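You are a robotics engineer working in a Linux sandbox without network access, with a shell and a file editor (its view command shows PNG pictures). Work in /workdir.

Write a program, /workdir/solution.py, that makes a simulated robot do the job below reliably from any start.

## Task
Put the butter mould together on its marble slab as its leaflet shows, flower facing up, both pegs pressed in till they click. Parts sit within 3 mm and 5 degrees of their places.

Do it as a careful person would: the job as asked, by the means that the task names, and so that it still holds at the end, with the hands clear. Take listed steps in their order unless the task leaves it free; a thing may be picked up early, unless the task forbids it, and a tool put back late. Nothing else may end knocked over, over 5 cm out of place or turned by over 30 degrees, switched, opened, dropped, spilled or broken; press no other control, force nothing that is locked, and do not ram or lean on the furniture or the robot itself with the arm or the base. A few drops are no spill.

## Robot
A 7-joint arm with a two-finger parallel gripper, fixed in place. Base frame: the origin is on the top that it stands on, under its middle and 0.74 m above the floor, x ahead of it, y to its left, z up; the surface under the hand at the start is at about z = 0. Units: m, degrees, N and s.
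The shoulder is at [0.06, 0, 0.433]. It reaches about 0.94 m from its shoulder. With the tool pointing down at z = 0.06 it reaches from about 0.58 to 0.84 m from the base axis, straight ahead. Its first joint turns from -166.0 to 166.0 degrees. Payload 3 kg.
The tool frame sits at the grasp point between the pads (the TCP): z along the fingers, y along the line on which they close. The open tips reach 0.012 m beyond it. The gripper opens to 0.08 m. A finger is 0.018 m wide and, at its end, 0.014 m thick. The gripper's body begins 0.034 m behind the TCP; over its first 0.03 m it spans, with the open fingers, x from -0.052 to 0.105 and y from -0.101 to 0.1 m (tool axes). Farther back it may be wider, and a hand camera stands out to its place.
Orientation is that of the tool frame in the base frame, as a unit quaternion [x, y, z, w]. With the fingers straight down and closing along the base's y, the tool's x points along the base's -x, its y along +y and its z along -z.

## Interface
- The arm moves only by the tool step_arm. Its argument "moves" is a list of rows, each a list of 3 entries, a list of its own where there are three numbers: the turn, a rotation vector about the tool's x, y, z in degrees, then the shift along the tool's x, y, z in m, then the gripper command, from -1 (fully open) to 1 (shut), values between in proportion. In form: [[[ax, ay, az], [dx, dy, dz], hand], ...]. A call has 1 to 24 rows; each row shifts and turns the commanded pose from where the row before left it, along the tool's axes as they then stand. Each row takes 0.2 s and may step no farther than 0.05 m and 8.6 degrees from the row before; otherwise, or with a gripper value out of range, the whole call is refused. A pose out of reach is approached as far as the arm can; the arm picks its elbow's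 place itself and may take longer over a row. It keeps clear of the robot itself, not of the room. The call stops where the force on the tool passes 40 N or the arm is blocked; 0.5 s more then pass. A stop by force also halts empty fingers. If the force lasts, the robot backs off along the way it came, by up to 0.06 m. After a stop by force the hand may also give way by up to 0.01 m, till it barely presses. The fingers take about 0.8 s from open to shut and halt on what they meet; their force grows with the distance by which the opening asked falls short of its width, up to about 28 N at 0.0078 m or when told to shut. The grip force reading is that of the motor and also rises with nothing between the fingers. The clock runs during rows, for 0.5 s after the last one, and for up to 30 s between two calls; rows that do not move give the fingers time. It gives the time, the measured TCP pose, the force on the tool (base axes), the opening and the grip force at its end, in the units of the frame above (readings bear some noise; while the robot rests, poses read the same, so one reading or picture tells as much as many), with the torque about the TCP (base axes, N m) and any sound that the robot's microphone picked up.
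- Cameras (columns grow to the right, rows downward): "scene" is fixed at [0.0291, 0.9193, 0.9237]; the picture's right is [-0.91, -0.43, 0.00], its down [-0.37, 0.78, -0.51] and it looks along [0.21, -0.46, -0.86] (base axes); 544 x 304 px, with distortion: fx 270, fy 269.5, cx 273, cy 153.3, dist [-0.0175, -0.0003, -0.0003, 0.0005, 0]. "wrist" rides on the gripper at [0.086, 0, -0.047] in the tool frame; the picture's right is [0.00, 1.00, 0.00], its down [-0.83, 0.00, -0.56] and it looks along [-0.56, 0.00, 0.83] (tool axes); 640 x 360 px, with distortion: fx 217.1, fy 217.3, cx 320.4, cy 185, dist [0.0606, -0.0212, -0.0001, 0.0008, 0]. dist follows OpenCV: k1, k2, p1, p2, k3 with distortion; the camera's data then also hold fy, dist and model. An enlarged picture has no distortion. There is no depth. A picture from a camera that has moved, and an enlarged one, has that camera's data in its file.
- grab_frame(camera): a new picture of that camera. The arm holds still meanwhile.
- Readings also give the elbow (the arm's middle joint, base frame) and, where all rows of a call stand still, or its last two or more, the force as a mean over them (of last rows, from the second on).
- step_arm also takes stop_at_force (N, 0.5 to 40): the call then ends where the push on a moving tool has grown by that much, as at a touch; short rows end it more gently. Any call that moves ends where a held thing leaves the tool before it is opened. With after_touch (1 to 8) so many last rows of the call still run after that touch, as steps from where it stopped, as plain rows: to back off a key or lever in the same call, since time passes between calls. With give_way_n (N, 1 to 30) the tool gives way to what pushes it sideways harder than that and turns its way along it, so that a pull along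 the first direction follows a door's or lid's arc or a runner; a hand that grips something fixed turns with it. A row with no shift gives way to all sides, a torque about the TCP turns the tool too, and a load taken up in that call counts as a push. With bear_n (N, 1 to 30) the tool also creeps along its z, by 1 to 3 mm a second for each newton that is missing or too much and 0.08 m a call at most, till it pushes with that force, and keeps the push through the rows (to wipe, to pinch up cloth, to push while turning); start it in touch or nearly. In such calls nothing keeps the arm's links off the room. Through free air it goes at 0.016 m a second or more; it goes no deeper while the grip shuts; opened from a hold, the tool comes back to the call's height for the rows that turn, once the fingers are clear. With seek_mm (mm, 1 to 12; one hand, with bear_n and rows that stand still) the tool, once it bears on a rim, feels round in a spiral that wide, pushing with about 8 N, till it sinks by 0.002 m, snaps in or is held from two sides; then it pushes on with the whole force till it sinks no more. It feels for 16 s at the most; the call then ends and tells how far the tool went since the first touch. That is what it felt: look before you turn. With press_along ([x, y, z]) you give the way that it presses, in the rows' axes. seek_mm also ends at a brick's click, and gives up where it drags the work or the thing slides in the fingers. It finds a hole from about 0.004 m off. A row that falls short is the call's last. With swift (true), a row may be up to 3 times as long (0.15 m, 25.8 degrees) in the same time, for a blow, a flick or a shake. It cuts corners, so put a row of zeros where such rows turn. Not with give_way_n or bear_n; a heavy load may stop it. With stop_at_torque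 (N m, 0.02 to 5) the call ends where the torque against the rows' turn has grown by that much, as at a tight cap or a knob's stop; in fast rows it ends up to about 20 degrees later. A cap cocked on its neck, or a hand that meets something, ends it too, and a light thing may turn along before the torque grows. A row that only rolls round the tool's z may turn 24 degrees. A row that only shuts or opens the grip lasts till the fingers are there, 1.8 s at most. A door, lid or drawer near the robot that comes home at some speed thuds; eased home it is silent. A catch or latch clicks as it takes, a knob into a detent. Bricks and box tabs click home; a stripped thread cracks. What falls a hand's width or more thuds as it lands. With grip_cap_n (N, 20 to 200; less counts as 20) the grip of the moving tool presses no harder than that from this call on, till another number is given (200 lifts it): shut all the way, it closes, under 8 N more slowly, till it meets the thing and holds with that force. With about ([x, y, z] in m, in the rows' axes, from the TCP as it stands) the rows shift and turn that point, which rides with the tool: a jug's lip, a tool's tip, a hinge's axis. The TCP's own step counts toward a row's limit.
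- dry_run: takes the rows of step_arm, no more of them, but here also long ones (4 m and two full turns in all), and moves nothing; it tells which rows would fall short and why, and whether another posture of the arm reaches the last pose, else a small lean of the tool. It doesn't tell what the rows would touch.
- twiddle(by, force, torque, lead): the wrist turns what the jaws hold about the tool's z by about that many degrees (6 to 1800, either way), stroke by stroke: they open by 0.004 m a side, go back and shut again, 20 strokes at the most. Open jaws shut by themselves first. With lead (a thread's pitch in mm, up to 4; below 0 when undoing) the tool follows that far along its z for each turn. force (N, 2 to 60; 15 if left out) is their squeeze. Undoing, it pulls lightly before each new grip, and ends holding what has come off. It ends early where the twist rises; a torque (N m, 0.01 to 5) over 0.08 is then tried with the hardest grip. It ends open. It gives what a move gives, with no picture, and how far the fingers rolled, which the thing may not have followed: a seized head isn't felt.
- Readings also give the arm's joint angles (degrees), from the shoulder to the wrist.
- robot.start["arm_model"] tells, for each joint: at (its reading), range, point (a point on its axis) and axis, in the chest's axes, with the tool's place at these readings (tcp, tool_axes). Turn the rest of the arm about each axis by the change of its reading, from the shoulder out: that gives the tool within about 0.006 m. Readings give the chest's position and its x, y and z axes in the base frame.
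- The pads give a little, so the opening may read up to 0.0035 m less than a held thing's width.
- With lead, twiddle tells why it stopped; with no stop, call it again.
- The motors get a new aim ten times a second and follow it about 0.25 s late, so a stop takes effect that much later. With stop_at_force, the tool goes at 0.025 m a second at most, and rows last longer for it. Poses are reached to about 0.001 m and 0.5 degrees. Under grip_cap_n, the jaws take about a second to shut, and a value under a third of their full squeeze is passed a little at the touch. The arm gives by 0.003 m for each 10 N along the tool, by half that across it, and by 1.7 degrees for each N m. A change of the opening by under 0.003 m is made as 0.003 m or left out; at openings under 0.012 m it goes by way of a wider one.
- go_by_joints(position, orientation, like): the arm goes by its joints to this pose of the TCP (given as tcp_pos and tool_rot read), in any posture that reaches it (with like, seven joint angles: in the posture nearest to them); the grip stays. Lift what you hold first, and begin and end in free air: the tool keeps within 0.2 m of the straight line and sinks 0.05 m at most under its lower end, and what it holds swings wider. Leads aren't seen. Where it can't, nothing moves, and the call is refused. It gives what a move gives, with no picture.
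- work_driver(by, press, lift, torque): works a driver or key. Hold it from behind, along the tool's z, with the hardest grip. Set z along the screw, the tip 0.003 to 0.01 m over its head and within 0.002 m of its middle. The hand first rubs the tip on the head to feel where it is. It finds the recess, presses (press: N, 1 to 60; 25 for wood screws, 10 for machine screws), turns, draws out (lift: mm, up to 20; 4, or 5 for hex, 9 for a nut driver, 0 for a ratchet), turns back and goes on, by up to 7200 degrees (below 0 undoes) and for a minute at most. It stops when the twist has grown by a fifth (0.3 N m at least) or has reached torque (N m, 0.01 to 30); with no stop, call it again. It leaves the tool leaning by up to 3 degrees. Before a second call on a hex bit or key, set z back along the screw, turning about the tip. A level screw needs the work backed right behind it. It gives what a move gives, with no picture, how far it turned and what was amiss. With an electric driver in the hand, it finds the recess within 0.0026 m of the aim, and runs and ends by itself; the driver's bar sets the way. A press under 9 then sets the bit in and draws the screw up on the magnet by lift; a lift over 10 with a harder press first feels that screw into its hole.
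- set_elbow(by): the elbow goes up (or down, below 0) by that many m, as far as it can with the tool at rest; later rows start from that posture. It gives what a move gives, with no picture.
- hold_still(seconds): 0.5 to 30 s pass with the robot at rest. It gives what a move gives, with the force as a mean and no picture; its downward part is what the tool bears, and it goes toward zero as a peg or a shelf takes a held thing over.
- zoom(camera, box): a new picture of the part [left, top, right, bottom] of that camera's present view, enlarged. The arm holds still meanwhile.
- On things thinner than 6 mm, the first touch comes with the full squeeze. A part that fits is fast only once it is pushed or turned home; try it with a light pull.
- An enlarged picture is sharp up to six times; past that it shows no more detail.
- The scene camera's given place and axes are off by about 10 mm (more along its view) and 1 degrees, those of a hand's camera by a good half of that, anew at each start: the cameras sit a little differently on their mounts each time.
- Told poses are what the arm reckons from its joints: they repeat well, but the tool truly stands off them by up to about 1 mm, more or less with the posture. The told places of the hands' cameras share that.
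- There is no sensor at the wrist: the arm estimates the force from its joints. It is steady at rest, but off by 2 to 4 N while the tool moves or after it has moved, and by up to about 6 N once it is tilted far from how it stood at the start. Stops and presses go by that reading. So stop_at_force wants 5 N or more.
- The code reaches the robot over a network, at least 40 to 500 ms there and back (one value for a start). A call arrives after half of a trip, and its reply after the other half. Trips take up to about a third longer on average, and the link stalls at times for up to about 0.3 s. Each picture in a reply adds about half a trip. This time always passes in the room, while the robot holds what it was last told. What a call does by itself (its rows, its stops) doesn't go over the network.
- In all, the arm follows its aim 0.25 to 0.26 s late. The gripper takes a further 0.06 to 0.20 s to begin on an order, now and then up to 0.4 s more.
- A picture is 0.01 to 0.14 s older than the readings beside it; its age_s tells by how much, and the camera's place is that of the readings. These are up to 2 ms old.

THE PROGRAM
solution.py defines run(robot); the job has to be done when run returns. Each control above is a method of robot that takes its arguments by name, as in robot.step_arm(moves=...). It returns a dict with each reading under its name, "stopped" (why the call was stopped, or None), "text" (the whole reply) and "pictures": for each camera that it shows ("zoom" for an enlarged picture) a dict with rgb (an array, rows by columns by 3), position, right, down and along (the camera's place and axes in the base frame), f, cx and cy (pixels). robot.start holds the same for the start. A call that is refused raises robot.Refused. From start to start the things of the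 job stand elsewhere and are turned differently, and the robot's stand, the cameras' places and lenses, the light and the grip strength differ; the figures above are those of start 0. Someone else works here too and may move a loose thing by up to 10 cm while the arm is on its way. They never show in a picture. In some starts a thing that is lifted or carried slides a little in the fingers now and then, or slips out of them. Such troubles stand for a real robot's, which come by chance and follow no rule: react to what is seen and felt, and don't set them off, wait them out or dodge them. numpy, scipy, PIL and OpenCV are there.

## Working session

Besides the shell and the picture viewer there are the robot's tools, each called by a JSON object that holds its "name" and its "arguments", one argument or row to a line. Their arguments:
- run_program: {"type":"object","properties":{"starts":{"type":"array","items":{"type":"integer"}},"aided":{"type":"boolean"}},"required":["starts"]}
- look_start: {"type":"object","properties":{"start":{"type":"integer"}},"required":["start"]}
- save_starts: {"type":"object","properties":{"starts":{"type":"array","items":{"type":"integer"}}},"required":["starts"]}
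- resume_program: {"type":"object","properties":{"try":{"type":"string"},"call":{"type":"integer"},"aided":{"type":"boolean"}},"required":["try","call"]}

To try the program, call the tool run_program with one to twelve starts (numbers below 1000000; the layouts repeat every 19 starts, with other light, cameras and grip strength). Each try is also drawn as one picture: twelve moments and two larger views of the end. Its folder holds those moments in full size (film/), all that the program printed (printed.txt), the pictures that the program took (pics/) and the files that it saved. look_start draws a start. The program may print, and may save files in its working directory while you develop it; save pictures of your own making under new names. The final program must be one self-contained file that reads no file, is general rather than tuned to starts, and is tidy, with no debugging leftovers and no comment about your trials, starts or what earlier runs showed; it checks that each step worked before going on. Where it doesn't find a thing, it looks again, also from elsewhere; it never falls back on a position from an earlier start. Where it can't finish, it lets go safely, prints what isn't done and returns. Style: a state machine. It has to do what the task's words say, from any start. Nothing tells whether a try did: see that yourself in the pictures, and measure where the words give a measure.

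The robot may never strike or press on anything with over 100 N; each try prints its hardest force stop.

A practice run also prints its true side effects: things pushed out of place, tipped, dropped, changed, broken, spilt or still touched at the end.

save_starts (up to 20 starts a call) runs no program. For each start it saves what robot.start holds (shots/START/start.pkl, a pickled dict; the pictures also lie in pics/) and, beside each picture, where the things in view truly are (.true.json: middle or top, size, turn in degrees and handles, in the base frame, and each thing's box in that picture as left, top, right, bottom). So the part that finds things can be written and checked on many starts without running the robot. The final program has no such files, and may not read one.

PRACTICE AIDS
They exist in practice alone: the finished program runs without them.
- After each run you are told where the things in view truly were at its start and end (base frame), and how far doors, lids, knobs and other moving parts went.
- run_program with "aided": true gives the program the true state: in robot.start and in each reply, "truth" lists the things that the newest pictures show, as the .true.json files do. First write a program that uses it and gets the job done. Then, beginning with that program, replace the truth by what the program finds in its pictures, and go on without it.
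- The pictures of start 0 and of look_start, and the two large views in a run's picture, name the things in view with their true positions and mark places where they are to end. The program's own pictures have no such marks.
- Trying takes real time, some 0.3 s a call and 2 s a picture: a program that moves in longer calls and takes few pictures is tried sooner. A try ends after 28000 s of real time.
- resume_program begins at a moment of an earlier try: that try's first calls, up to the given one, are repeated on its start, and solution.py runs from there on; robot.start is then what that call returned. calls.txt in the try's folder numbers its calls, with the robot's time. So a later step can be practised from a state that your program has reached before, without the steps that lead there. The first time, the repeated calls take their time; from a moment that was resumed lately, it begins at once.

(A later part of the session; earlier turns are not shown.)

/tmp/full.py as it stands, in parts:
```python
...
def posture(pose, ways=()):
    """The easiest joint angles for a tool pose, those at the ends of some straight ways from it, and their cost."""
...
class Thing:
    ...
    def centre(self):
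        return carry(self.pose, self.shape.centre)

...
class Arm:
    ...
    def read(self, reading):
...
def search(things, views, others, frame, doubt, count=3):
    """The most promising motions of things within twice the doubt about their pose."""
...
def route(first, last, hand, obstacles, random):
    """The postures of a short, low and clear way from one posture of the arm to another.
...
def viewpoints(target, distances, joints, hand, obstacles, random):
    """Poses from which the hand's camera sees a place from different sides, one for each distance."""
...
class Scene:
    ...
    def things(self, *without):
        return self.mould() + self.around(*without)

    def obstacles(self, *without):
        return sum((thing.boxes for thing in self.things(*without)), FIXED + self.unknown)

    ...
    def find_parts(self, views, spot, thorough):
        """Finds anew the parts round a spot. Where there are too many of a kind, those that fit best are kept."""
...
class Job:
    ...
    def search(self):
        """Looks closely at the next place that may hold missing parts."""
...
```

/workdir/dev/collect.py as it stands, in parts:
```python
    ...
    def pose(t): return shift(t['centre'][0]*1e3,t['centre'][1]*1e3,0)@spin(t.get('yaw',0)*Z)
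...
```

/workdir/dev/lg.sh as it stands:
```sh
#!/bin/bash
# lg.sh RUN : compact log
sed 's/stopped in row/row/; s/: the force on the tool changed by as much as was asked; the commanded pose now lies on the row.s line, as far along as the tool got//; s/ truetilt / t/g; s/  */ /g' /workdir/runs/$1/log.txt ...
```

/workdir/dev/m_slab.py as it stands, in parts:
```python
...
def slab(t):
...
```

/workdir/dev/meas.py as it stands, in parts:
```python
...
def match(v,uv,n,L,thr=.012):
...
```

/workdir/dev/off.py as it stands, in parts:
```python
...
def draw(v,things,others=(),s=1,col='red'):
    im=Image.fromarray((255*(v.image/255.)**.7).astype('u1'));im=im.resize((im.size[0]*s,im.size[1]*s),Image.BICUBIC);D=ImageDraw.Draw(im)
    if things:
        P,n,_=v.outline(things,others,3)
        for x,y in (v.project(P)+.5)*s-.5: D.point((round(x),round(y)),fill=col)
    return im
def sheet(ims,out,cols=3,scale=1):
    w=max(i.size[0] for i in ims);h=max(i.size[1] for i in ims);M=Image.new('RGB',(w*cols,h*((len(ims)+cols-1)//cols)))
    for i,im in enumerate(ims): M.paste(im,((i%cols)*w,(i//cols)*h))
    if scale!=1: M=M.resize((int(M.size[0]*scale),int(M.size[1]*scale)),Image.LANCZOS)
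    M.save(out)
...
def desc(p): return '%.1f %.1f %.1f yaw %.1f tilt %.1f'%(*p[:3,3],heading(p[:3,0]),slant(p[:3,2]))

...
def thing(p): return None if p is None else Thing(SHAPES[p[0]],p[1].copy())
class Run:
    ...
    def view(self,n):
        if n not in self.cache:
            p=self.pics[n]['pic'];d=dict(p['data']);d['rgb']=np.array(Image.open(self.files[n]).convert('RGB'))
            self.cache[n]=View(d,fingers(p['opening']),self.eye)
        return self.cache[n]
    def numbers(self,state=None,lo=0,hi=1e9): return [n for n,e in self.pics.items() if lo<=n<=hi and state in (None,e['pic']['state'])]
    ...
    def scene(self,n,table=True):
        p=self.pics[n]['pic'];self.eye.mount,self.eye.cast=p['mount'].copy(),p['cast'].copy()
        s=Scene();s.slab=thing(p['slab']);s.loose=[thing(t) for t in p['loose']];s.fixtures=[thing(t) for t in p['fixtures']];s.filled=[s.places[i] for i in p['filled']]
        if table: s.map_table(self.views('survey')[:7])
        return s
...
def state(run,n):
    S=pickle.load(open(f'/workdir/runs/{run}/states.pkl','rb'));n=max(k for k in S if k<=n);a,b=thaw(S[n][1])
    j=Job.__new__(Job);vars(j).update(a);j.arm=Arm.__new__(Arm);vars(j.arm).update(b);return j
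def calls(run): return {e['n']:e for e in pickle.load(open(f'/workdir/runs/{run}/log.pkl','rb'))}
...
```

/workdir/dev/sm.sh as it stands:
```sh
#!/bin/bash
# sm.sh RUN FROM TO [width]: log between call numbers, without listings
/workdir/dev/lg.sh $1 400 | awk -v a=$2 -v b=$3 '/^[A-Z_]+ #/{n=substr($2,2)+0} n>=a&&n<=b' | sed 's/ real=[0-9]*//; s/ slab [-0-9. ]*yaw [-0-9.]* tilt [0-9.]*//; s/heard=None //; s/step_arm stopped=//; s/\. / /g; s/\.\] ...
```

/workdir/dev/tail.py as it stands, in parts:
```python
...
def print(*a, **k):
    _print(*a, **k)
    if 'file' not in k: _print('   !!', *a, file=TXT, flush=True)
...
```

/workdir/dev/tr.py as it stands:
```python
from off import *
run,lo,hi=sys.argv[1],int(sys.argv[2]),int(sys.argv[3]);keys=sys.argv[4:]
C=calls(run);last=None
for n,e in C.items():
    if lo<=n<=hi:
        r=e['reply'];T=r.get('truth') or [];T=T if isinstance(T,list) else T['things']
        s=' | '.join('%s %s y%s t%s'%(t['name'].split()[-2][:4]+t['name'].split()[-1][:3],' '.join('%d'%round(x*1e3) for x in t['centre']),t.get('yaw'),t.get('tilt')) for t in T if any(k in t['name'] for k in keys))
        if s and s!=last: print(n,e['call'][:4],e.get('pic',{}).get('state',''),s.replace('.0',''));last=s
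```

```bash
cd /workdir; dev/sm.sh 028_start39 120 400 200 | grep -v check | head -120
```

```text
ALIGN #125 t=324
 #127 sup 0.87 0.93 d2.00 off [ 1.1 -0.7 30.7] [0 0.1 0.6] hold [45.9 -0.3 16.8] 10.1 [err [-0.1 -0 -0.6] -0 t0] [err [-0.5 1.2 -0.3] 0 t0]
 #131 sup 0.87 0.85 d0.15 off [-0.4 49.6 31.2] [ 0.1 -0.1 0.8] hold [45.9 -0.3 16.9] 10.1 [err [-0.1 -0 -0.2] -0 t0] [err [-0.5 0.1 -0.4] 0 t0]
 #135 sup 0.86 0.98 d0.21 off [0.7 0.2 9.6] [-0.2 0.4 -0.4] hold [45.8 -0.2 16.9] 10.1 [err [-0 0.5 -0.5] -0 t0] [err [-0.3 0.2 -0.1] 0 t0]
INSERT #135 t=336
 ends [-0.1 0.5 0.2] q [ 46 34 -11 157 137 22 -14]
 plan long board cost 1.3 hold [ 0 0 66] tilt 20 w 12 drop 0.0 seat q [ 61 36 -1 127 -15 36 -14] [ 45 23 -15 161 -62 13 0]
APPROACH #139 t=344
 long board 301.2 395.5 7.8 yaw -91.9 tilt 0.1 [err [-0.8 0.5 -0.2] 0 t0]
 width 12.0 q [ 60 36 1 127 -17 36 -13]
ALIGN #150 t=364
 #152 sup 0.84 0.78 d0.09 off [ 0.5 0.2 44.9] [ 0.2 -0.1 -0.3] hold [-0.7 0.3 65.9] 19.9 [err [-1.1 1.1 -0.2] -0 t0] [err [-1 0.8 -0.1] 0 t0]
 #155 sup 0.84 0.73 d0.09 off [-0.7 0.2 25.5] [0.2 0 0 ] hold [-0.7 0.3 65.9] 20.0 [err [-1.3 0.2 0.5] 0 t0] [err [-1.2 0.7 -0 ] 0 t0]
 #158 sup 0.85 0.75 d0.08 off [ 0 0.2 11.8] [ 0.2 -0.1 0 ] hold [-0.7 0.3 65.9] 19.9 [err [-1 0.5 -0.2] 0 t0] [err [-0.9 0.7 -0 ] 0 t0]
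INSERT #158 t=373
 ends [-0.6 -0.2 -0.2] q [ 43 23 -14 161 -64 13 0]
 plan long board cost 2.7 hold [15 0 66] tilt 10 w 12 drop 0.0 seat q [ 61 33 4 135 -16 21 -188] [ 63 32 -2 150 148 -8 0]
APPROACH #162 t=381
 long board 241.7 397.0 7.7 yaw 88.1 tilt 0.2 [err [-0.3 0.9 -0.3] 0 t0]
 width 11.8 q [ 58 33 6 135 -21 22 -184]
 #173 go_by_joints REFUSED it found no way there; nothing moved [ 48 -2 17 160 79 15 -87] [ 57 -5 4 167 149 -15 -0]
ALIGN #176 t=413
 #178 sup 0.79 0.96 d1.53 off [ 1.1 0.5 43.8] [-0 -0.6 -0.3] hold [15.1 0.2 67 ] 10.2 [err [-0.4 0.4 -1.1] -0 t0] [err [-1 0.7 0.1] 0 t0]
 #182 sup 0.73 0.93 d0.54 off [ 0.4 49.9 44.3] [ 0.1 -0.1 -0.2] hold [15.1 0.3 66.7] 10.0 [err [-0.6 0.7 0.2] 0 t0] [err [-0.9 0.1 -0.1] 0 t0]
 #186 sup 0.77 0.93 d0.45 off [-0.2 1.4 24.9] [ 0.1 -0.3 -0.2] hold [15.1 0.3 66.8] 10.1 [err [-0.3 0.7 -0.4] 0 t0] [err [-0.2 0.1 -0.4] 0 t0]
 #189 sup 0.76 0.95 d0.43 off [ 0.3 0.6 24.8] [ 0.1 -0.1 -0.2] hold [15.1 0.3 66.7] 10.0 [err [-0.4 0.3 -0.6] 0 t0] [err [-0 0 -0.4] 0 t0]
 #192 sup 0.76 0.96 d0.45 off [ 0.3 0.3 12.4] [ 0.1 -0.1 -0 ] hold [15 0.3 66.6] 9.9 [err [-0.5 0.5 0.1] 0 t0] [err [-0.4 0.2 -0.3] 0 t0]
INSERT #192 t=434
 #193 row 5 f=[1.7, 1.4, 8.2] tcp=[218.2 145.5 82.4] w=12.0 q=[ 64 32 -1 151 142 -8 8]
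 ends [-0.5 -0.4 0.1] q [ 64 32 -1 151 142 -8 8]
 plan short board cost 1.5 hold [ 0 0 58] tilt 20 w 10 drop 0.0 seat q [ 75 38 1 124 -7 38 -6] [ 32 23 13 161 35 14 6]
APPROACH #196 t=442
 short board 182.8 453.9 8.1 yaw 88.1 tilt 0.1 [err [-1.3 0.9 0.1] 0 t0]
 width 10.0 q [ 75 38 0 124 -8 38 -6]
 #206 go_by_joints stopped=the held thing left the tool; the commanded pose is now the measured one f=[0.0, 2.3, 0.3] tcp=[208.7 437.4 140.1] w=0.0 q=[ 72 26 -0 130 -6 42 -4]
 !! bring: the part slipped out of the fingers
SEARCH #206 t=464
 short board 178.9 344.5 7.5 yaw 88.0 tilt 0.2 [err [-1 1.4 -0.5] -0 t0]
 yoke 217.9 -162.5 7.0 yaw 0.0 tilt 0.5 [err [-1.1 0.6 -1 ] 0 t0]
 yoke 217.9 -212.1 6.9 yaw -0.0 tilt 0.6 [err [-1.1 0.8 -1.1] -0 t0]
 peg 307.8 -212.2 7.2 yaw -0.2 tilt 0.3 [err [-1 0.7 -0.3] 0 t0]
 peg 307.5 -162.1 7.4 yaw 0.6 tilt 0.3 [err [-1.2 0.8 -0.1] 0 t0]
 plunger -19.0 470.7 -1.3 yaw 99.5 tilt 0.2 [err [-1 0.5 -1.3] -0 t0]
SEARCH #212 t=474
 !! search: there is no place to look from
SEARCH #227 t=513
 short board 178.9 344.5 7.5 yaw 88.0 tilt 0.2 [err [-1 1.4 -0.5] -0 t0]
 short board 204.8 75.4 7.0 yaw 93.9 tilt 0.7 [err [ 24.4 -267.6 -1.1] 6 t0]
 yoke 217.9 -162.5 7.0 yaw 0.0 tilt 0.5 [err [-1.1 0.6 -1 ] 0 t0]
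 yoke 217.9 -212.1 6.9 yaw -0.0 tilt 0.6 [err [-1.1 0.8 -1.1] -0 t0]
 peg 307.8 -212.2 7.2 yaw -0.2 tilt 0.3 [err [-1 0.7 -0.3] 0 t0]
 peg 307.5 -162.1 7.4 yaw 0.6 tilt 0.3 [err [-1.2 0.8 -0.1] 0 t0]
 plunger -19.0 470.7 -1.3 yaw 99.5 tilt 0.2 [err [-1 0.5 -1.3] -0 t0]
 plan short board cost 1.5 hold [ 0 0 58] tilt 20 w 10 drop 0.0 seat q [ 74 30 -2 144 -10 25 -6] [ 32 23 13 161 35 14 6]
APPROACH #234 t=527
 short board 179.3 343.8 7.9 yaw 88.0 tilt 0.2 [err [-0.8 0.8 -0.1] 0 t0]
 width 10.0 q [ 72 30 -1 144 -13 26 -4]
ALIGN #244 t=551
 #246 sup 0.91 0.78 d0.07 off [ 0.1 -0.1 96.7] [-0.2 -0.3 -0.4] hold [ 1 -0.4 57.4] 20.3 [err [-0.2 0.6 0.5] -0 t0] [err [-1 0.7 -0.3] 0 t0]
 #249 sup 0.93 0.78 d0.06 off [ 0.1 -0.1 76.4] [ 0 -0 -0.1] hold [ 1 -0.4 57.4] 20.3 [err [-1.1 1.2 0.1] 0 t0] [err [-0.9 0.6 -0.4] 0 t0]
INSERT #249 t=557
 #251 row 2 f=[0.6, 2.7, 0.1] tcp=[249.7 192.2 81.5] w=10.0 q=[ 43 23 4 160 45 18 -2]
 ends [-0.4 -0.2 0.3] q [ 43 23 4 160 45 18 -2]
 plan short board cost 6.9 hold [ 0 9 58] tilt 1 w 63 drop 0.0 rest 300.0 -390.0 0.0 yaw 166.6 tilt 0.0 q [ 68 32 -16 164 152 17 78] [-59 36 -0 138 0 6 44]
APPROACH #254 t=570
 #258 go_by_joints REFUSED it found no way there; nothing moved [ 53 7 -10 164 118 15 62] [ 64 13 -13 170 144 4 83]
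 #259 None f=[3.0, 4.7, 0.9] tcp=[199.6 78.1 130.5] w=80.0 q=[ 57 12 -9 169 148 3 75]
 #260 go_by_joints REFUSED it found no way there; nothing moved [ 57 12 -9 169 148 3 75] [ 64 13 -13 170 144 4 83]
 !! approach: the short board is not where it was
SEARCH #262 t=588
 !! search: there is no place to look from
SEARCH #262 t=588
 !! search: there is no place to look from
SEARCH #278 t=613
 short board 201.5 88.4 6.7 yaw 93.1 tilt 0.5 [err [ -47.5 -103.9 -17.4] -90 t0]
 yoke 217.9 -162.5 7.0 yaw 0.0 tilt 0.5 [err [-1.1 0.6 -1 ] 0 t0]
 yoke 217.9 -212.1 6.9 yaw -0.0 tilt 0.6 [err [-1.1 0.8 -1.1] -0 t0]
 peg 307.8 -212.2 7.2 yaw -0.2 tilt 0.3 [err [-1 0.7 -0.3] 0 t0]
 peg 307.5 -162.1 7.4 yaw 0.6 tilt 0.3 [err [-1.2 0.8 -0.1] 0 t0]
 plunger -19.0 470.7 -1.3 yaw 99.5 tilt 0.2 [err [-1 0.5 -1.3] -0 t0]
 plan short board cost 13.1 hold [ 0 0 58] tilt 1 w 63 drop 0.0 rest 300.0 -390.0 0.0 yaw -13.4 tilt 0.0 q [ 62 31 -12 161 152 14 76] [ -58 36 -0 139 1 5 -136]
APPROACH #285 t=630
 short board 206.7 88.6 6.3 yaw 93.3 tilt 3.0 [err [ -44.1 -103.5 -17.7] -90 t0]
 !! grip: the fingers did not close squarely on the short board
SEARCH #296 t=661
 !! search: there is no place to look from
MAKE_ROOM #296 t=661
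 !! make_room: there is no way to take the short board
SEARCH #296 t=661
 !! search: there is no place to look from
MAKE_ROOM #296 t=661
 !! make_room: there is no way to take the short board
SEARCH #296 t=661
 !! search: there is no place to look from
WIND_UP #296 t=661
 #297 None f=[2.2, 0.0, 0.8] tcp=[200.9 87.5 176.3] w=80.0 q=[ 34 1 8 168 165 -9 54]
 !! not done: a short board is not in its place
 !! not done: a yoke is not in its place
 !! not done: a yoke is not in its place
 !! not done: a peg is not in its place
 !! not done: a peg is not in its place
 !! not done: a plunger is not in its place
cost {'go_by_joints': [104, 969, 333], 'grab_frame': [34, 131, 0], 'zoom': [55, 189, 0], 'step_arm': [84, 1046, 354], 'dry_run': [17, 49, 0]}
```

```bash
cd /workdir/dev; python tr.py 028_start39 120 300 short; ls /workdir/runs/028_start39
```

```text
120 step  moulboa 184 453 43 y-92 t0 | moulboa 181 343 43 y-92 t0 | swimsho 495 -320 31 yNone tNone
123 go_b  moulboa 184 453 43 y-92 t0 | moulboa 181 343 43 y-92 t0
148 step  moulboa 184 453 43 y-92 t0 | moulboa 180 343 43 y-92 t0
204 step  moulboa 183 453 43 y-92 t0 | moulboa 180 343 43 y-92 t0
205 step  moulboa 183 453 88 y-92 t0 | moulboa 180 343 43 y-92 t0
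206 go_b  moulboa 256 509 19 y-9 t112 | moulboa 180 343 43 y-92 t0
207 go_b  moulboa 255 509 18 y-7 t114 | moulboa 180 343 43 y-92 t0
222 go_b  moulboa 255 509 18 y-7 t114 | moulboa 180 343 43 y-92 t0 | swimsho 495 -320 31 yNone tNone
226 go_b  moulboa 255 509 18 y-7 t114 | moulboa 180 343 43 y-92 t0
228 go_b  moulboa 255 509 18 y-7 t114 | moulboa 180 343 43 y-92 t0 | swimsho 495 -320 31 yNone tNone
233 go_b  moulboa 255 509 18 y-7 t114 | moulboa 180 343 43 y-92 t0
241 step  moulboa 255 509 18 y-7 t114 | moulboa 180 342 89 y-92 t0
242 go_b  moulboa 255 509 18 y-7 t114 | moulboa 183 317 146 y-109 t1
243 go_b  moulboa 255 509 18 y-7 t114 | moulboa 250 192 155 y-177 t0
245 grab align moulboa 255 509 18 y-7 t114 | moulboa 250 193 156 y-177 t0
246 zoom align moulboa 255 509 18 y-7 t114 | moulboa 249 193 155 y-177 t0
247 step  moulboa 255 509 18 y-7 t114 | moulboa 250 192 135 y-177 t0
250 step  moulboa 255 509 18 y-7 t114 | moulboa 249 193 63 y-177 t0
251 step  moulboa 255 509 18 y-7 t114 | moulboa 249 192 59 y-177 t0
271 go_b  moulboa 255 509 18 y-7 t114 | moulboa 249 192 59 y-177 t0 | swimsho 495 -320 31 yNone tNone
275 go_b  moulboa 255 509 18 y-7 t114 | moulboa 249 192 59 y-177 t0
279 go_b  moulboa 255 509 18 y-7 t114 | moulboa 249 192 59 y-177 t0 | swimsho 495 -320 31 yNone tNone
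284 go_b  moulboa 255 509 18 y-7 t114 | moulboa 249 192 59 y-177 t0
calls.txt
film
film.png
log.pkl
log.txt
pics
printed.txt
solution.py
states.pkl
```

```bash
cd /workdir/dev; cat > z1.py <<'E'
from off import *
R=Run('028_start39')
print([(n,R.pics[n]['pic']['state']) for n in R.numbers(lo=206)])
ns=R.numbers(lo=206,hi=212)+R.numbers(lo=228,hi=234)
s=R.scene(ns[0])
sheet([draw(R.view(n),s.loose,s.things()) for n in ns],'/tmp/a.png',3,.8)
print(s.table, [f.poses[0][:3,3] for f in s.fences])
E
python z1.py; /workdir/dev/sm.sh 028_start39 0 60 200 | grep -v check | head -40
```

```text
[(208, 'search'), (210, 'search'), (212, 'search'), (215, 'search'), (217, 'search'), (219, 'search'), (221, 'search'), (223, 'search'), (225, 'search'), (227, 'search'), (230, 'search'), (232, 'search'), (234, 'search'), (237, 'approach'), (245, 'align'), (246, 'align'), (248, 'align'), (249, 'align'), (254, 'verify'), (262, 'approach'), (266, 'search'), (268, 'search'), (270, 'search'), (272, 'search'), (274, 'search'), (276, 'search'), (278, 'search'), (281, 'search'), (283, 'search'), (285, 'search'), (290, 'approach')]
(array([[  1.  ,   0.  ,   0.  , 216.56],
       [  0.  ,   1.  ,   0.  , 130.  ],
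       [  0.  ,   0.  ,   1.  ,   0.  ],
       [  0.  ,   0.  ,   0.  ,   1.  ]]), array([366.56, 600.  ])) [array([803.11, 130.  , 600.  ]), array([216.56, 950.  , 600.  ]), array([ 216.56, -690.  ,  600.  ])]
SURVEY #0 t=0
 [err [-1.6 3.8 10.4] 0 t0]
CALIBRATE #14 t=18
 [err [-1 1.1 0 ] 0 t0]
 leaflet 484.4 122.1 2.6 yaw -89.3 tilt 0.1 [err [-1.6 0.9 1.6] -0 t0]
 tray 241.8 397.2 0.2 yaw 88.0 tilt 0.1 [err [-0.2 0.2 -4.8] -0 t0]
 tray 257.6 -117.0 -0.1 yaw 90.5 tilt 0.2 [err [ 8.6 1 -13.1] 1 t0]
 mount [-2.7 -0.1 12.4] [0.36, -0.01, 0.15] cast [0.05000000074505806, 0.0, -0.05000000074505806] unknown 65 leads [240 -80 34] [250 400 34] [-30 210 34] [480 590 34]
SEARCH #29 t=64
 flower print 197.6 -65.3 8.4 yaw 90.1 tilt 1.4 [err [-1.4 0.9 0.4] 0 t0]
 yoke 218.0 -162.6 6.8 yaw 0.2 tilt 0.5 [err [-1.1 0.5 -1.2] 0 t0]
 yoke 217.9 -210.7 7.6 yaw 0.1 tilt 2.9 [err [-1.1 1.6 -0.4] 0 t0]
 peg 307.8 -212.7 6.2 yaw 0.0 tilt 0.3 [err [-0.9 0.3 -1.3] 0 t0]
 peg 307.1 -162.2 5.8 yaw -0.0 tilt 0.8 [err [-1.2 0.6 -1.7] 0 t0]
 plunger 292.5 -65.2 7.5 yaw 90.1 tilt 0.1 [err [-1.6 0.9 -0.5] 0 t0]
SEARCH #36 t=73
 flower print 197.6 -65.3 8.4 yaw 90.1 tilt 1.4 [err [-1.4 0.9 0.4] 0 t0]
 long board 301.5 395.7 7.5 yaw -91.8 tilt 0.1 [err [-0.5 0.6 -0.5] 0 t0]
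 long board 241.4 397.8 7.5 yaw 88.2 tilt 0.2 [err [-0.5 0.7 -0.5] 0 t0]
 short board 183.2 454.6 7.8 yaw 88.0 tilt 0.2 [err [-0.7 1.6 -0.2] 0 t0]
 short board 179.7 344.5 7.0 yaw 88.1 tilt 0.2 [err [-1.4 1.4 -1 ] 0 t0]
 yoke 218.0 -162.6 6.8 yaw 0.2 tilt 0.5 [err [-1.1 0.5 -1.2] 0 t0]
 yoke 217.9 -210.7 7.6 yaw 0.1 tilt 2.9 [err [-1.1 1.6 -0.4] 0 t0]
 peg 307.8 -212.7 6.2 yaw 0.0 tilt 0.3 [err [-0.9 0.3 -1.3] 0 t0]
 peg 307.1 -162.2 5.8 yaw -0.0 tilt 0.8 [err [-1.2 0.6 -1.7] 0 t0]
 plunger 292.5 -65.2 7.5 yaw 90.1 tilt 0.1 [err [-1.6 0.9 -0.5] 0 t0]
MAKE_ROOM #43 t=109
 plan plunger cost 1.8 hold [ 0 0 76] tilt 20 w 26 drop 0.0 rest -20.0 470.0 0.0 yaw 99.7 tilt 0.0 q [ -20 21 5 165 14 13 -180] [ 100 35 3 132 80 15 -136]
APPROACH #43 t=109
 plunger 292.3 -65.2 7.4 yaw 90.0 tilt 0.3 [err [-1.5 0.7 -0.6] -0 t0]
 width 25.0 q [ -21 21 5 165 14 14 -179]
PUT_DOWN #55 t=160
 #56 row 13 f=[0.6, 2.0, -1.2] tcp=[-18.5 469.8 74.8] w=25.0 q=[ 94 35 8 132 78 13 -136]
MAKE_ROOM #58 t=167
 plan flower print cost 7.4 hold [ 0.6 -1.6 30.3] tilt 45 w 0 drop 0.0 rest 257.6 -65.3 8.4 yaw 90.1 tilt 1.4 q [ -3 37 -5 159 -49 31 14] [ 0 36 -5 152 -37 36 4]
APPROACH #58 t=167
 flower print 197.6 -65.4 8.2 yaw 90.1 tilt 0.1 [err [-1.4 0.6 0.2] 0 t0]
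```

View /tmp/a.png

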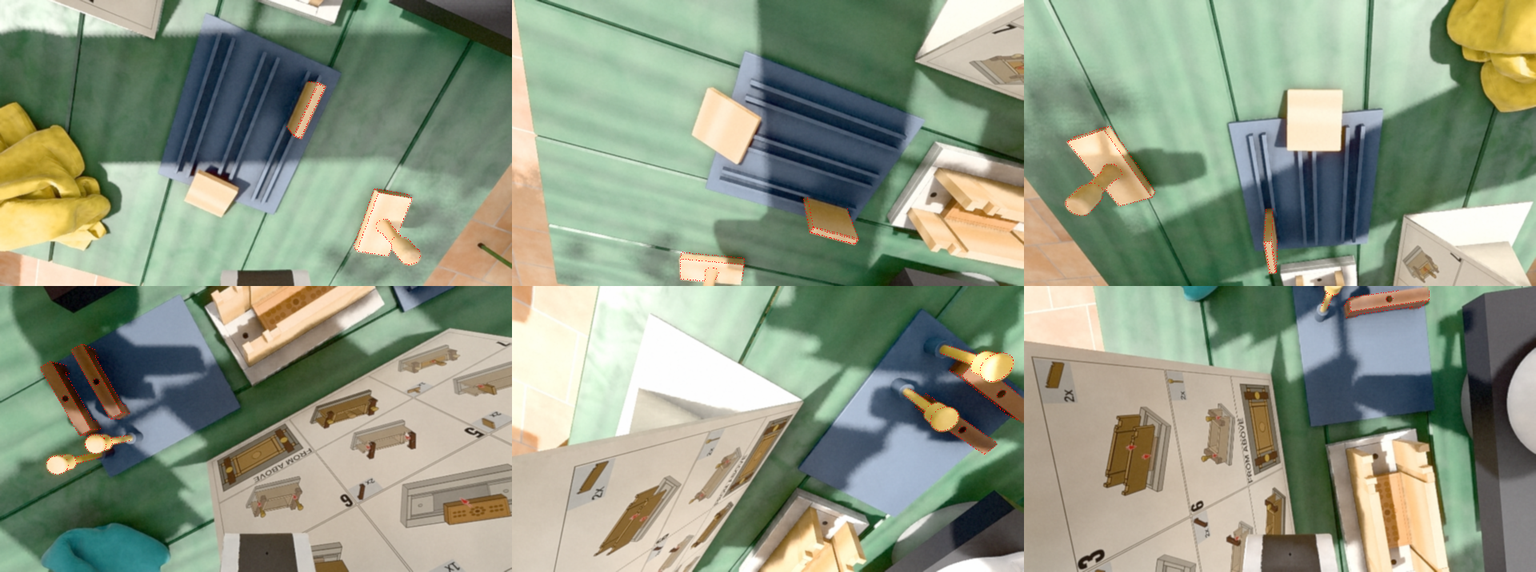

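```bash
cd /workdir/dev; cat > z2.py <<'E'
from off import *
import full
R=Run('028_start39')
j=state('028_start39',206)
print(j.leads, j.setbacks)
R.eye.mount,R.eye.cast=j.eye.mount,j.eye.cast
V=[R.view(n) for n in (208,210,212)]
s=j.scene
spot=j.leads[0]*(1,1,0)+40*Z
_ex=full.examine
def ex(thing,views,others,doubt,fitter=locate):
    t,f=_ex(thing,views,others,doubt,fitter)
    print('  ',thing.shape.name,desc(thing.pose),'->',desc(t.pose),'c',t.centre.round(),'%.2f %.0f'%(f.support,f.evidence))
    return t,f
full.examine=ex
t0=time.time()
s.find_parts(V,spot,True)
print(time.time()-t0)
for t in s.loose: print(t.shape.name,desc(t.pose))
E
python z2.py
```

```text
[array([208.3 , 438.05, 139.99])] 4
   short board 176.3 346.1 6.0 yaw 84.0 tilt 0.0 -> 178.9 344.5 7.4 yaw 87.9 tilt 0.2 c [179. 344.  42.] 0.76 70
   short board 420.3 566.1 6.0 yaw 144.0 tilt 0.0 -> 421.9 561.3 6.4 yaw 138.9 tilt 2.7 c [421. 560.  41.] 0.46 4
   short board 440.3 546.1 6.0 yaw 96.0 tilt 0.0 -> 449.3 532.0 4.8 yaw 101.5 tilt 0.8 c [450. 532.  40.] 0.45 2
   short board 176.3 342.1 6.0 yaw 102.0 tilt 0.0 -> 178.9 344.4 7.4 yaw 88.1 tilt 0.1 c [179. 344.  42.] 0.76 70
   short board 176.3 346.1 6.0 yaw 66.0 tilt 0.0 -> 183.1 340.2 6.7 yaw 70.8 tilt 1.8 c [184. 340.  42.] 0.39 -9
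   short board 440.3 562.1 6.0 yaw 90.0 tilt 0.0 -> 440.7 563.3 5.3 yaw 90.0 tilt 0.7 c [440. 563.  40.] 0.37 -12
   short board 252.3 498.1 6.0 yaw 12.0 tilt 0.0 -> 253.7 501.1 6.0 yaw 7.8 tilt 1.2 c [253. 501.  41.] 0.30 -33
   short board 420.3 590.1 6.0 yaw 144.0 tilt 0.0 -> 408.1 579.9 6.3 yaw 142.0 tilt 0.9 c [408. 579.  41.] 0.40 -9
   yoke -7.7 474.1 6.0 yaw 72.0 tilt 0.0 -> -7.6 472.9 5.8 yaw 74.3 tilt 0.5 c [ -7. 473.  24.] 0.33 -20
   yoke 0.3 474.1 6.0 yaw 90.0 tilt 0.0 -> 8.4 480.5 0.2 yaw 98.8 tilt 0.7 c [  8. 480.  18.] 0.54 24
   yoke -3.7 478.1 6.0 yaw 120.0 tilt 0.0 -> -4.7 478.1 5.0 yaw 120.1 tilt 0.6 c [ -5. 478.  23.] 0.31 -27
   yoke 424.3 562.1 6.0 yaw 120.0 tilt 0.0 -> 425.3 552.3 4.7 yaw 127.9 tilt 1.7 c [425. 553.  23.] 0.45 3
   yoke 416.3 582.1 6.0 yaw 120.0 tilt 0.0 -> 416.2 581.7 6.0 yaw 120.4 tilt 0.4 c [416. 582.  24.] 0.39 -7
   yoke 16.3 474.1 6.0 yaw 108.0 tilt 0.0 -> 19.4 478.3 3.8 yaw 100.6 tilt 2.1 c [ 20. 479.  22.] 0.43 -1
   yoke 436.3 554.1 6.0 yaw 96.0 tilt 0.0 -> 435.5 554.1 6.9 yaw 94.6 tilt 0.6 c [436. 554.  25.] 0.38 -10
   yoke 436.3 574.1 6.0 yaw 96.0 tilt 0.0 -> 421.6 565.3 6.5 yaw 90.8 tilt 2.0 c [422. 565.  24.] 0.50 12
   peg 400.3 582.1 6.0 yaw 0.0 tilt 0.0 -> 412.5 565.4 5.2 yaw 0.2 tilt 2.5 c [410. 567.  77.] 0.47 4
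   peg 416.3 562.1 6.0 yaw 0.0 tilt 0.0 -> 415.6 564.6 2.0 yaw 0.2 tilt 1.0 c [414. 565.  74.] 0.51 8
   peg 0.3 470.1 6.0 yaw 0.0 tilt 0.0 -> -16.3 463.8 8.5 yaw -0.3 tilt 1.6 c [-16. 466.  81.] 0.38 -2
   peg 188.3 366.1 6.0 yaw 0.0 tilt 0.0 -> 181.0 384.0 7.3 yaw -0.1 tilt 0.3 c [181. 384.  80.] 0.50 8
   peg 380.3 586.1 6.0 yaw 0.0 tilt 0.0 -> 380.0 587.0 6.0 yaw -0.3 tilt 0.8 c [380. 586.  78.] 0.42 -1
   peg 436.3 534.1 6.0 yaw 0.0 tilt 0.0 -> 444.6 544.4 3.0 yaw -0.1 tilt 1.2 c [443. 544.  75.] 0.50 7
   plunger 420.3 586.1 6.0 yaw 90.0 tilt 0.0 -> 421.3 586.8 5.4 yaw 91.1 tilt 0.3 c [421. 587.  26.] 0.34 -23
   plunger 272.3 510.1 6.0 yaw 174.0 tilt 0.0 -> 274.2 496.4 10.1 yaw 167.9 tilt 3.2 c [275. 496.  30.] 0.33 -37
   plunger 428.3 578.1 6.0 yaw 108.0 tilt 0.0 -> 424.8 567.1 2.4 yaw 109.6 tilt 1.6 c [425. 567.  23.] 0.41 -7
   plunger 256.3 498.1 6.0 yaw 138.0 tilt 0.0 -> 262.4 483.9 5.0 yaw 143.7 tilt 2.4 c [262. 483.  25.] 0.32 -35
   plunger 244.3 490.1 6.0 yaw 84.0 tilt 0.0 -> 259.2 485.9 2.3 yaw 87.8 tilt 2.9 c [260. 485.  23.] 0.36 -23
   plunger 272.3 498.1 6.0 yaw 156.0 tilt 0.0 -> 266.1 482.8 5.2 yaw 156.2 tilt 1.8 c [266. 482.  25.] 0.34 -30
   short board 420.3 566.1 6.0 yaw 144.0 tilt 0.0 -> 421.9 561.3 6.4 yaw 138.9 tilt 2.7 c [421. 560.  41.] 0.46 4
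   short board 440.3 546.1 6.0 yaw 96.0 tilt 0.0 -> 449.3 532.0 4.8 yaw 101.5 tilt 0.8 c [450. 532.  40.] 0.45 2
   short board 440.3 562.1 6.0 yaw 90.0 tilt 0.0 -> 440.7 563.3 5.3 yaw 90.0 tilt 0.7 c [440. 563.  40.] 0.37 -12
   short board 252.3 498.1 6.0 yaw 12.0 tilt 0.0 -> 253.7 501.1 6.0 yaw 7.8 tilt 1.2 c [253. 501.  41.] 0.30 -33
   short board 420.3 590.1 6.0 yaw 144.0 tilt 0.0 -> 408.1 579.9 6.3 yaw 142.0 tilt 0.9 c [408. 579.  41.] 0.40 -9
   short board 412.3 582.1 6.0 yaw 114.0 tilt 0.0 -> 410.2 576.9 3.5 yaw 119.9 tilt 0.9 c [410. 577.  38.] 0.42 -5
   yoke -7.7 474.1 6.0 yaw 72.0 tilt 0.0 -> -7.6 472.9 5.8 yaw 74.3 tilt 0.5 c [ -7. 473.  24.] 0.33 -20
   yoke 0.3 474.1 6.0 yaw 90.0 tilt 0.0 -> 8.4 480.5 0.2 yaw 98.8 tilt 0.7 c [  8. 480.  18.] 0.54 24
   yoke -3.7 478.1 6.0 yaw 120.0 tilt 0.0 -> -4.7 478.1 5.0 yaw 120.1 tilt 0.6 c [ -5. 478.  23.] 0.31 -27
   yoke 424.3 562.1 6.0 yaw 120.0 tilt 0.0 -> 425.3 552.3 4.7 yaw 127.9 tilt 1.7 c [425. 553.  23.] 0.45 3
   yoke 416.3 582.1 6.0 yaw 120.0 tilt 0.0 -> 416.2 581.7 6.0 yaw 120.4 tilt 0.4 c [416. 582.  24.] 0.39 -7
   yoke 16.3 474.1 6.0 yaw 108.0 tilt 0.0 -> 19.4 478.3 3.8 yaw 100.6 tilt 2.1 c [ 20. 479.  22.] 0.43 -1
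   yoke 436.3 554.1 6.0 yaw 96.0 tilt 0.0 -> 435.5 554.1 6.9 yaw 94.6 tilt 0.6 c [436. 554.  25.] 0.38 -10
   yoke 436.3 574.1 6.0 yaw 96.0 tilt 0.0 -> 421.6 565.3 6.5 yaw 90.8 tilt 2.0 c [422. 565.  24.] 0.50 12
   peg 400.3 582.1 6.0 yaw 0.0 tilt 0.0 -> 412.5 565.4 5.2 yaw 0.2 tilt 2.5 c [410. 567.  77.] 0.47 4
   peg 416.3 562.1 6.0 yaw 0.0 tilt 0.0 -> 415.6 564.6 2.0 yaw 0.2 tilt 1.0 c [414. 565.  74.] 0.51 8
   peg 188.3 366.1 6.0 yaw 0.0 tilt 0.0 -> 186.1 366.3 5.7 yaw 0.0 tilt 0.6 c [187. 366.  78.] 0.43 -0
   peg 0.3 470.1 6.0 yaw 0.0 tilt 0.0 -> -16.3 463.8 8.5 yaw -0.3 tilt 1.6 c [-16. 466.  81.] 0.38 -2
   peg 380.3 586.1 6.0 yaw 0.0 tilt 0.0 -> 380.0 587.0 6.0 yaw -0.3 tilt 0.8 c [380. 586.  78.] 0.42 -1
   peg 436.3 534.1 6.0 yaw 0.0 tilt 0.0 -> 444.6 544.4 3.0 yaw -0.1 tilt 1.2 c [443. 544.  75.] 0.50 7
   plunger 420.3 586.1 6.0 yaw 90.0 tilt 0.0 -> 421.3 586.8 5.4 yaw 91.1 tilt 0.3 c [421. 587.  26.] 0.34 -23
   plunger 272.3 510.1 6.0 yaw 174.0 tilt 0.0 -> 274.2 496.4 10.1 yaw 167.9 tilt 3.2 c [275. 496.  30.] 0.33 -37
   plunger 428.3 578.1 6.0 yaw 108.0 tilt 0.0 -> 424.8 567.1 2.4 yaw 109.6 tilt 1.6 c [425. 567.  23.] 0.41 -7
   plunger 256.3 498.1 6.0 yaw 138.0 tilt 0.0 -> 262.4 483.9 5.0 yaw 143.7 tilt 2.4 c [262. 483.  25.] 0.32 -35
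   plunger 244.3 490.1 6.0 yaw 84.0 tilt 0.0 -> 259.2 485.9 2.3 yaw 87.8 tilt 2.9 c [260. 485.  23.] 0.36 -23
   plunger 272.3 498.1 6.0 yaw 156.0 tilt 0.0 -> 266.1 482.8 5.2 yaw 156.2 tilt 1.8 c [266. 482.  25.] 0.34 -30
   short board 178.9 344.4 7.4 yaw 88.1 tilt 0.1 -> 178.9 344.5 7.5 yaw 88.0 tilt 0.2 c [179. 344.  43.] 0.76 69
   short board 178.9 344.5 7.5 yaw 88.0 tilt 0.2 -> 178.9 344.5 7.5 yaw 87.9 tilt 0.2 c [179. 344.  43.] 0.76 69
   short board 444.0 535.2 34.5 yaw -84.0 tilt 90.0 -> 444.7 536.0 34.9 yaw 168.6 tilt 90.2 c [441. 571.  35.] 0.35 -11
   short board 440.3 519.1 34.5 yaw -90.0 tilt 90.0 -> 428.6 501.5 34.4 yaw -88.4 tilt 88.3 c [426. 536.  35.] 0.43 -0
   short board 443.6 515.8 53.5 yaw -78.0 tilt 90.0 -> 450.5 499.6 52.5 yaw 144.3 tilt 91.1 c [442. 533.  52.] 0.49 9
   short board 403.7 574.4 53.5 yaw 126.0 tilt 90.0 -> 404.2 574.3 53.2 yaw -163.6 tilt 89.8 c [425. 546.  53.] 0.46 5
   short board 218.1 521.3 8.0 yaw -102.0 tilt 90.0 -> 219.4 514.4 6.8 yaw -95.6 tilt 91.5 c [254. 511.   6.] 0.46 4
   short board 259.6 544.3 8.0 yaw 168.0 tilt 90.0 -> 258.7 542.7 4.9 yaw 172.0 tilt 87.8 c [254. 508.   6.] 0.51 13
   short board 443.0 520.5 54.2 yaw 96.0 tilt 105.0 -> 448.3 514.3 53.0 yaw 97.4 tilt 105.1 c [441. 547.  44.] 0.39 -7
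   short board 387.2 584.0 37.7 yaw -126.0 tilt 90.0 -> 386.8 576.5 39.2 yaw -126.4 tilt 89.6 c [416. 557.  39.] 0.48 6
   short board 440.3 562.1 14.2 yaw -96.0 tilt 15.0 -> 450.8 553.9 10.0 yaw -94.3 tilt 14.4 c [449. 545.  44.] 0.47 6
   short board 440.3 574.1 24.1 yaw -90.0 tilt 35.0 -> 447.7 562.0 25.5 yaw -91.3 tilt 35.9 c [450. 542.  54.] 0.45 3
   short board 440.3 542.1 14.2 yaw -84.0 tilt 15.0 -> 442.2 537.3 13.4 yaw -79.3 tilt 15.9 c [438. 546.  47.] 0.44 0
   short board 440.3 515.5 71.3 yaw 90.0 tilt 125.0 -> 443.4 513.4 71.6 yaw 97.1 tilt 125.6 c [442. 542.  51.] 0.43 -1
20.833829402923584
short board 178.9 344.5 7.5 yaw 88.0 tilt 0.2
yoke 217.9 -162.5 7.0 yaw 0.0 tilt 0.5
yoke 217.9 -212.1 6.9 yaw -0.0 tilt 0.6
peg 307.8 -212.2 7.2 yaw -0.2 tilt 0.3
peg 307.5 -162.1 7.4 yaw 0.6 tilt 0.3
plunger -19.0 470.7 -1.3 yaw 99.5 tilt 0.2
```

```bash
cd /workdir/dev; cat > z3.py <<'E'
from off import *
import full
for n in (212,262,296):
    j=state('028_start39',n)
    s=j.scene
    print(n,j.leads,j.arm.joints.round(),j.arm.pose[:3,3], 'slab',desc(s.slab.pose))
    for spot in ([-30,210,40],[480,590,40],[205,75,40],[201,88,40]):
        spot=np.array(spot,float)
        for obs in (sum(s.fences,s.obstacles()),s.obstacles()):
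            P_=viewpoints(spot,(360,360,360),j.arm.joints,j.hand,obs,j.random)
            print('  ',spot,len(P_),end='')
        for p in P_[:1]:
            st,c=posture(p)
            try:
                r=route(j.arm.joints,st[0],j.hand,s.obstacles(),j.random);print(' route',len(r),end='')
            except NoWay as e: print(' ',e,end='')
        print()
E
python z3.py; grep -n "^SEARCH #2" -A3 /workdir/runs/028_start39/log.txt | grep -i "took\|SEARCH" 
```

```text
212 [] [  78.   15.   -4.  121.    1.   44. -190.] [222.47 553.18 290.1 ] slab 252.6 133.2 -0.3 yaw 93.1 tilt 0.0
   [-30. 210.  40.] 0   [-30. 210.  40.] 2 route 2
   [480. 590.  40.] 3   [480. 590.  40.] 3 route 1
   [205.  75.  40.] 0   [205.  75.  40.] 0
   [201.  88.  40.] 0   [201.  88.  40.] 0
262 [] [ 57.  12.  -9. 169. 148.   3.  75.] [197.96  78.54 129.94] slab 252.1 133.6 -0.4 yaw 93.2 tilt 0.1
   [-30. 210.  40.] 2   [-30. 210.  40.] 1 route 3
   [480. 590.  40.] 3   [480. 590.  40.] 3 route 3
   [205.  75.  40.] 0   [205.  75.  40.] 0
   [201.  88.  40.] 0   [201.  88.  40.] 0
296 [] [ 64.  13. -15. 168. 155.   3.  71.] [200.2   88.05 129.39] slab 252.1 133.6 -0.4 yaw 93.2 tilt 0.1
   [-30. 210.  40.] 1   [-30. 210.  40.] 2 route 3
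   [480. 590.  40.] 3   [480. 590.  40.] 3 route 3
   [205.  75.  40.] 0   [205.  75.  40.] 0
   [201.  88.  40.] 0   [201.  88.  40.] 0
11:SEARCH #29 t=64 real=264
161:SEARCH #206 t=464 real=1950
169:SEARCH #212 t=474 real=2016
170-   !! search: there is no place to look from
172:SEARCH #227 t=513 real=2149
210:SEARCH #262 t=588 real=2439
211-   !! search: there is no place to look from
213:SEARCH #262 t=588 real=2439
214-   !! search: there is no place to look from
216:SEARCH #278 t=613 real=2517
232:SEARCH #296 t=661 real=2659
233-   !! search: there is no place to look from
238:SEARCH #296 t=661 real=2673
239-   !! search: there is no place to look from
244:SEARCH #296 t=661 real=2684
245-   !! search: there is no place to look from
```

```bash
cd /workdir/dev; cat > z4.py <<'E'
from off import *
import re
KEY={'long board':'long mould','short board':'short mould','yoke':'yoke','peg':'peg','flower print':'print','plunger':'plunger'}
for d in sorted(glob.glob('/workdir/runs/0[12]*')):
    name=d.split('/')[-1]
    if not os.path.exists(d+'/log.txt') or 'slipped' not in open(d+'/log.txt').read(): continue
    C=calls(name);part=None;n=0;g=None
    for l in open(d+'/log.txt'):
        m=re.match(r'\s+plan (\D+) cost',l)
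        if m: part=m.group(1)
        m=re.search(r'#(\d+)',l)
        if m: n=int(m.group(1))
        if l.startswith('BRING'): g=n
        if 'slipped' in l and part and g in C and n in C:
            def T(k):
                while k not in C or 'tcp_pos' not in C[k]['reply']: k-=1
                r=C[k]['reply'];t=r.get('truth') or [];t=t if isinstance(t,list) else t['things'];return [x for x in t if KEY[part] in x['name']],np.array(r['tcp_pos'])*1e3
            t0,p0=T(g);t1,p1=T(n);t2,_=T(n+4)
            if not t0 or not t2: print(name,part,'no truth');continue
            i=min(range(len(t0)),key=lambda i:np.linalg.norm(np.array(t0[i]['centre'])*1e3-p0))
            others=[np.array(t['centre']) for k,t in enumerate(t0) if k!=i]
            e=max(t2,key=lambda t:min([np.linalg.norm(np.array(t['centre'])-o) for o in others],default=0))
            print(name,n,l.strip()[3:9],part,'calls after grip',n-g,'tcp moved',(p1-p0).round(),'part moved',((np.array(e['centre'])-t0[i]['centre'])*1e3).round(),'tilt',e.get('tilt'))
E
python z4.py
```

```text
023_start14 95 bring: long board calls after grip 1 tcp moved [ 1.  0. 29.] part moved [0. 1. 0.] tilt 0
024_start0 147 bring: short board calls after grip 2 tcp moved [ 19. -23.  73.] part moved [ 55. -29. -20.] tilt 90
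024_start13 55 bring: flower print calls after grip 2 tcp moved [ 63. -31. 123.] part moved [  7. -47.   8.] tilt 19
024_start4 52 bring: flower print calls after grip 1 tcp moved [ 0.  0. 80.] part moved [-1.  2.  0.] tilt 0
024_start4 96 bring: long board calls after grip 1 tcp moved [ 0. -0. 41.] part moved [0. 0. 0.] tilt 0
024_start4 181 bring: short board calls after grip 1 tcp moved [-0. -0. 30.] part moved [-3. -3.  0.] tilt 0
024_start8 75 bring: long board calls after grip 1 tcp moved [-1. -1. 40.] part moved [-1.  1.  0.] tilt 0
025_start15 60 align: flower print calls after grip 7 tcp moved [180. 104.  28.] part moved [159. 103.  12.] tilt 0
025_start15 124 bring: long board calls after grip 1 tcp moved [-0.  0. 45.] part moved [0. 0. 0.] tilt 0
025_start18 243 bring: yoke calls after grip 1 tcp moved [-0.  0. 30.] part moved [-2.  0.  0.] tilt 0
025_start26 51 bring: flower print calls after grip 1 tcp moved [ 0. -1. 60.] part moved [-1. -8.  0.] tilt 0
026_start39 120 bring: long board calls after grip 1 tcp moved [ 0. -1. 45.] part moved [-1.  0.  0.] tilt 0
026_start39 154 bring: long board calls after grip 1 tcp moved [ 0. -0. 45.] part moved [0. 2. 0.] tilt 0
026_start45 271 bring: plunger calls after grip 2 tcp moved [ 24.  60. 104.] part moved [27. 43. -4.] tilt 12
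026_start51 112 bring: long board calls after grip 1 tcp moved [-0. -0. 45.] part moved [0. 0. 0.] tilt 0
026_start56 164 bring: short board calls after grip 1 tcp moved [-0. -1. 30.] part moved [ 0. -1.  0.] tilt 0
026_start56 223 bring: yoke calls after grip 1 tcp moved [-0.  0. 60.] part moved [ 3. -1.  0.] tilt 0
028_start39 89 bring: flower print calls after grip 2 tcp moved [11. 30. 87.] part moved [ 7. 10.  0.] tilt 0
028_start39 206 bring: short board calls after grip 2 tcp moved [ 25. -16.  72.] part moved [ 72.  56. -25.] tilt 114
028_start59 252 bring: yoke calls after grip 1 tcp moved [-0. -0. 45.] part moved [ 0. 23. -5.] tilt 90
028_start65 97 bring: long board calls after grip 1 tcp moved [-0.  1. 45.] part moved [ 0. -1.  0.] tilt 0
028_start65 145 bring: short board calls after grip 3 tcp moved [ 34. -72.  98.] part moved [ 27. -53.   0.] tilt 0
028_start73 200 bring: yoke calls after grip 1 tcp moved [ 1.  0. 60.] part moved [-15. -16.  -5.] tilt 90
028_start73 262 bring: yoke calls after grip 2 tcp moved [  53. -118.   92.] part moved [ 128. -141.  -26.] tilt 164
028_start74 94 bring: long board calls after grip 1 tcp moved [ 0.  0. 45.] part moved [0. 0. 0.] tilt 0
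028_start74 182 bring: short board calls after grip 2 tcp moved [ 92. -47.  74.] part moved [ 68. -32. -20.] tilt 90
028_start74 228 bring: short board calls after grip 3 tcp moved [118.  43. 112.] part moved [ 79. 129. -30.] tilt 90
028_start74 250 bring: short board calls after grip 2 tcp moved [-22. -26.  92.] part moved [-17. -15.   0.] tilt 90
```

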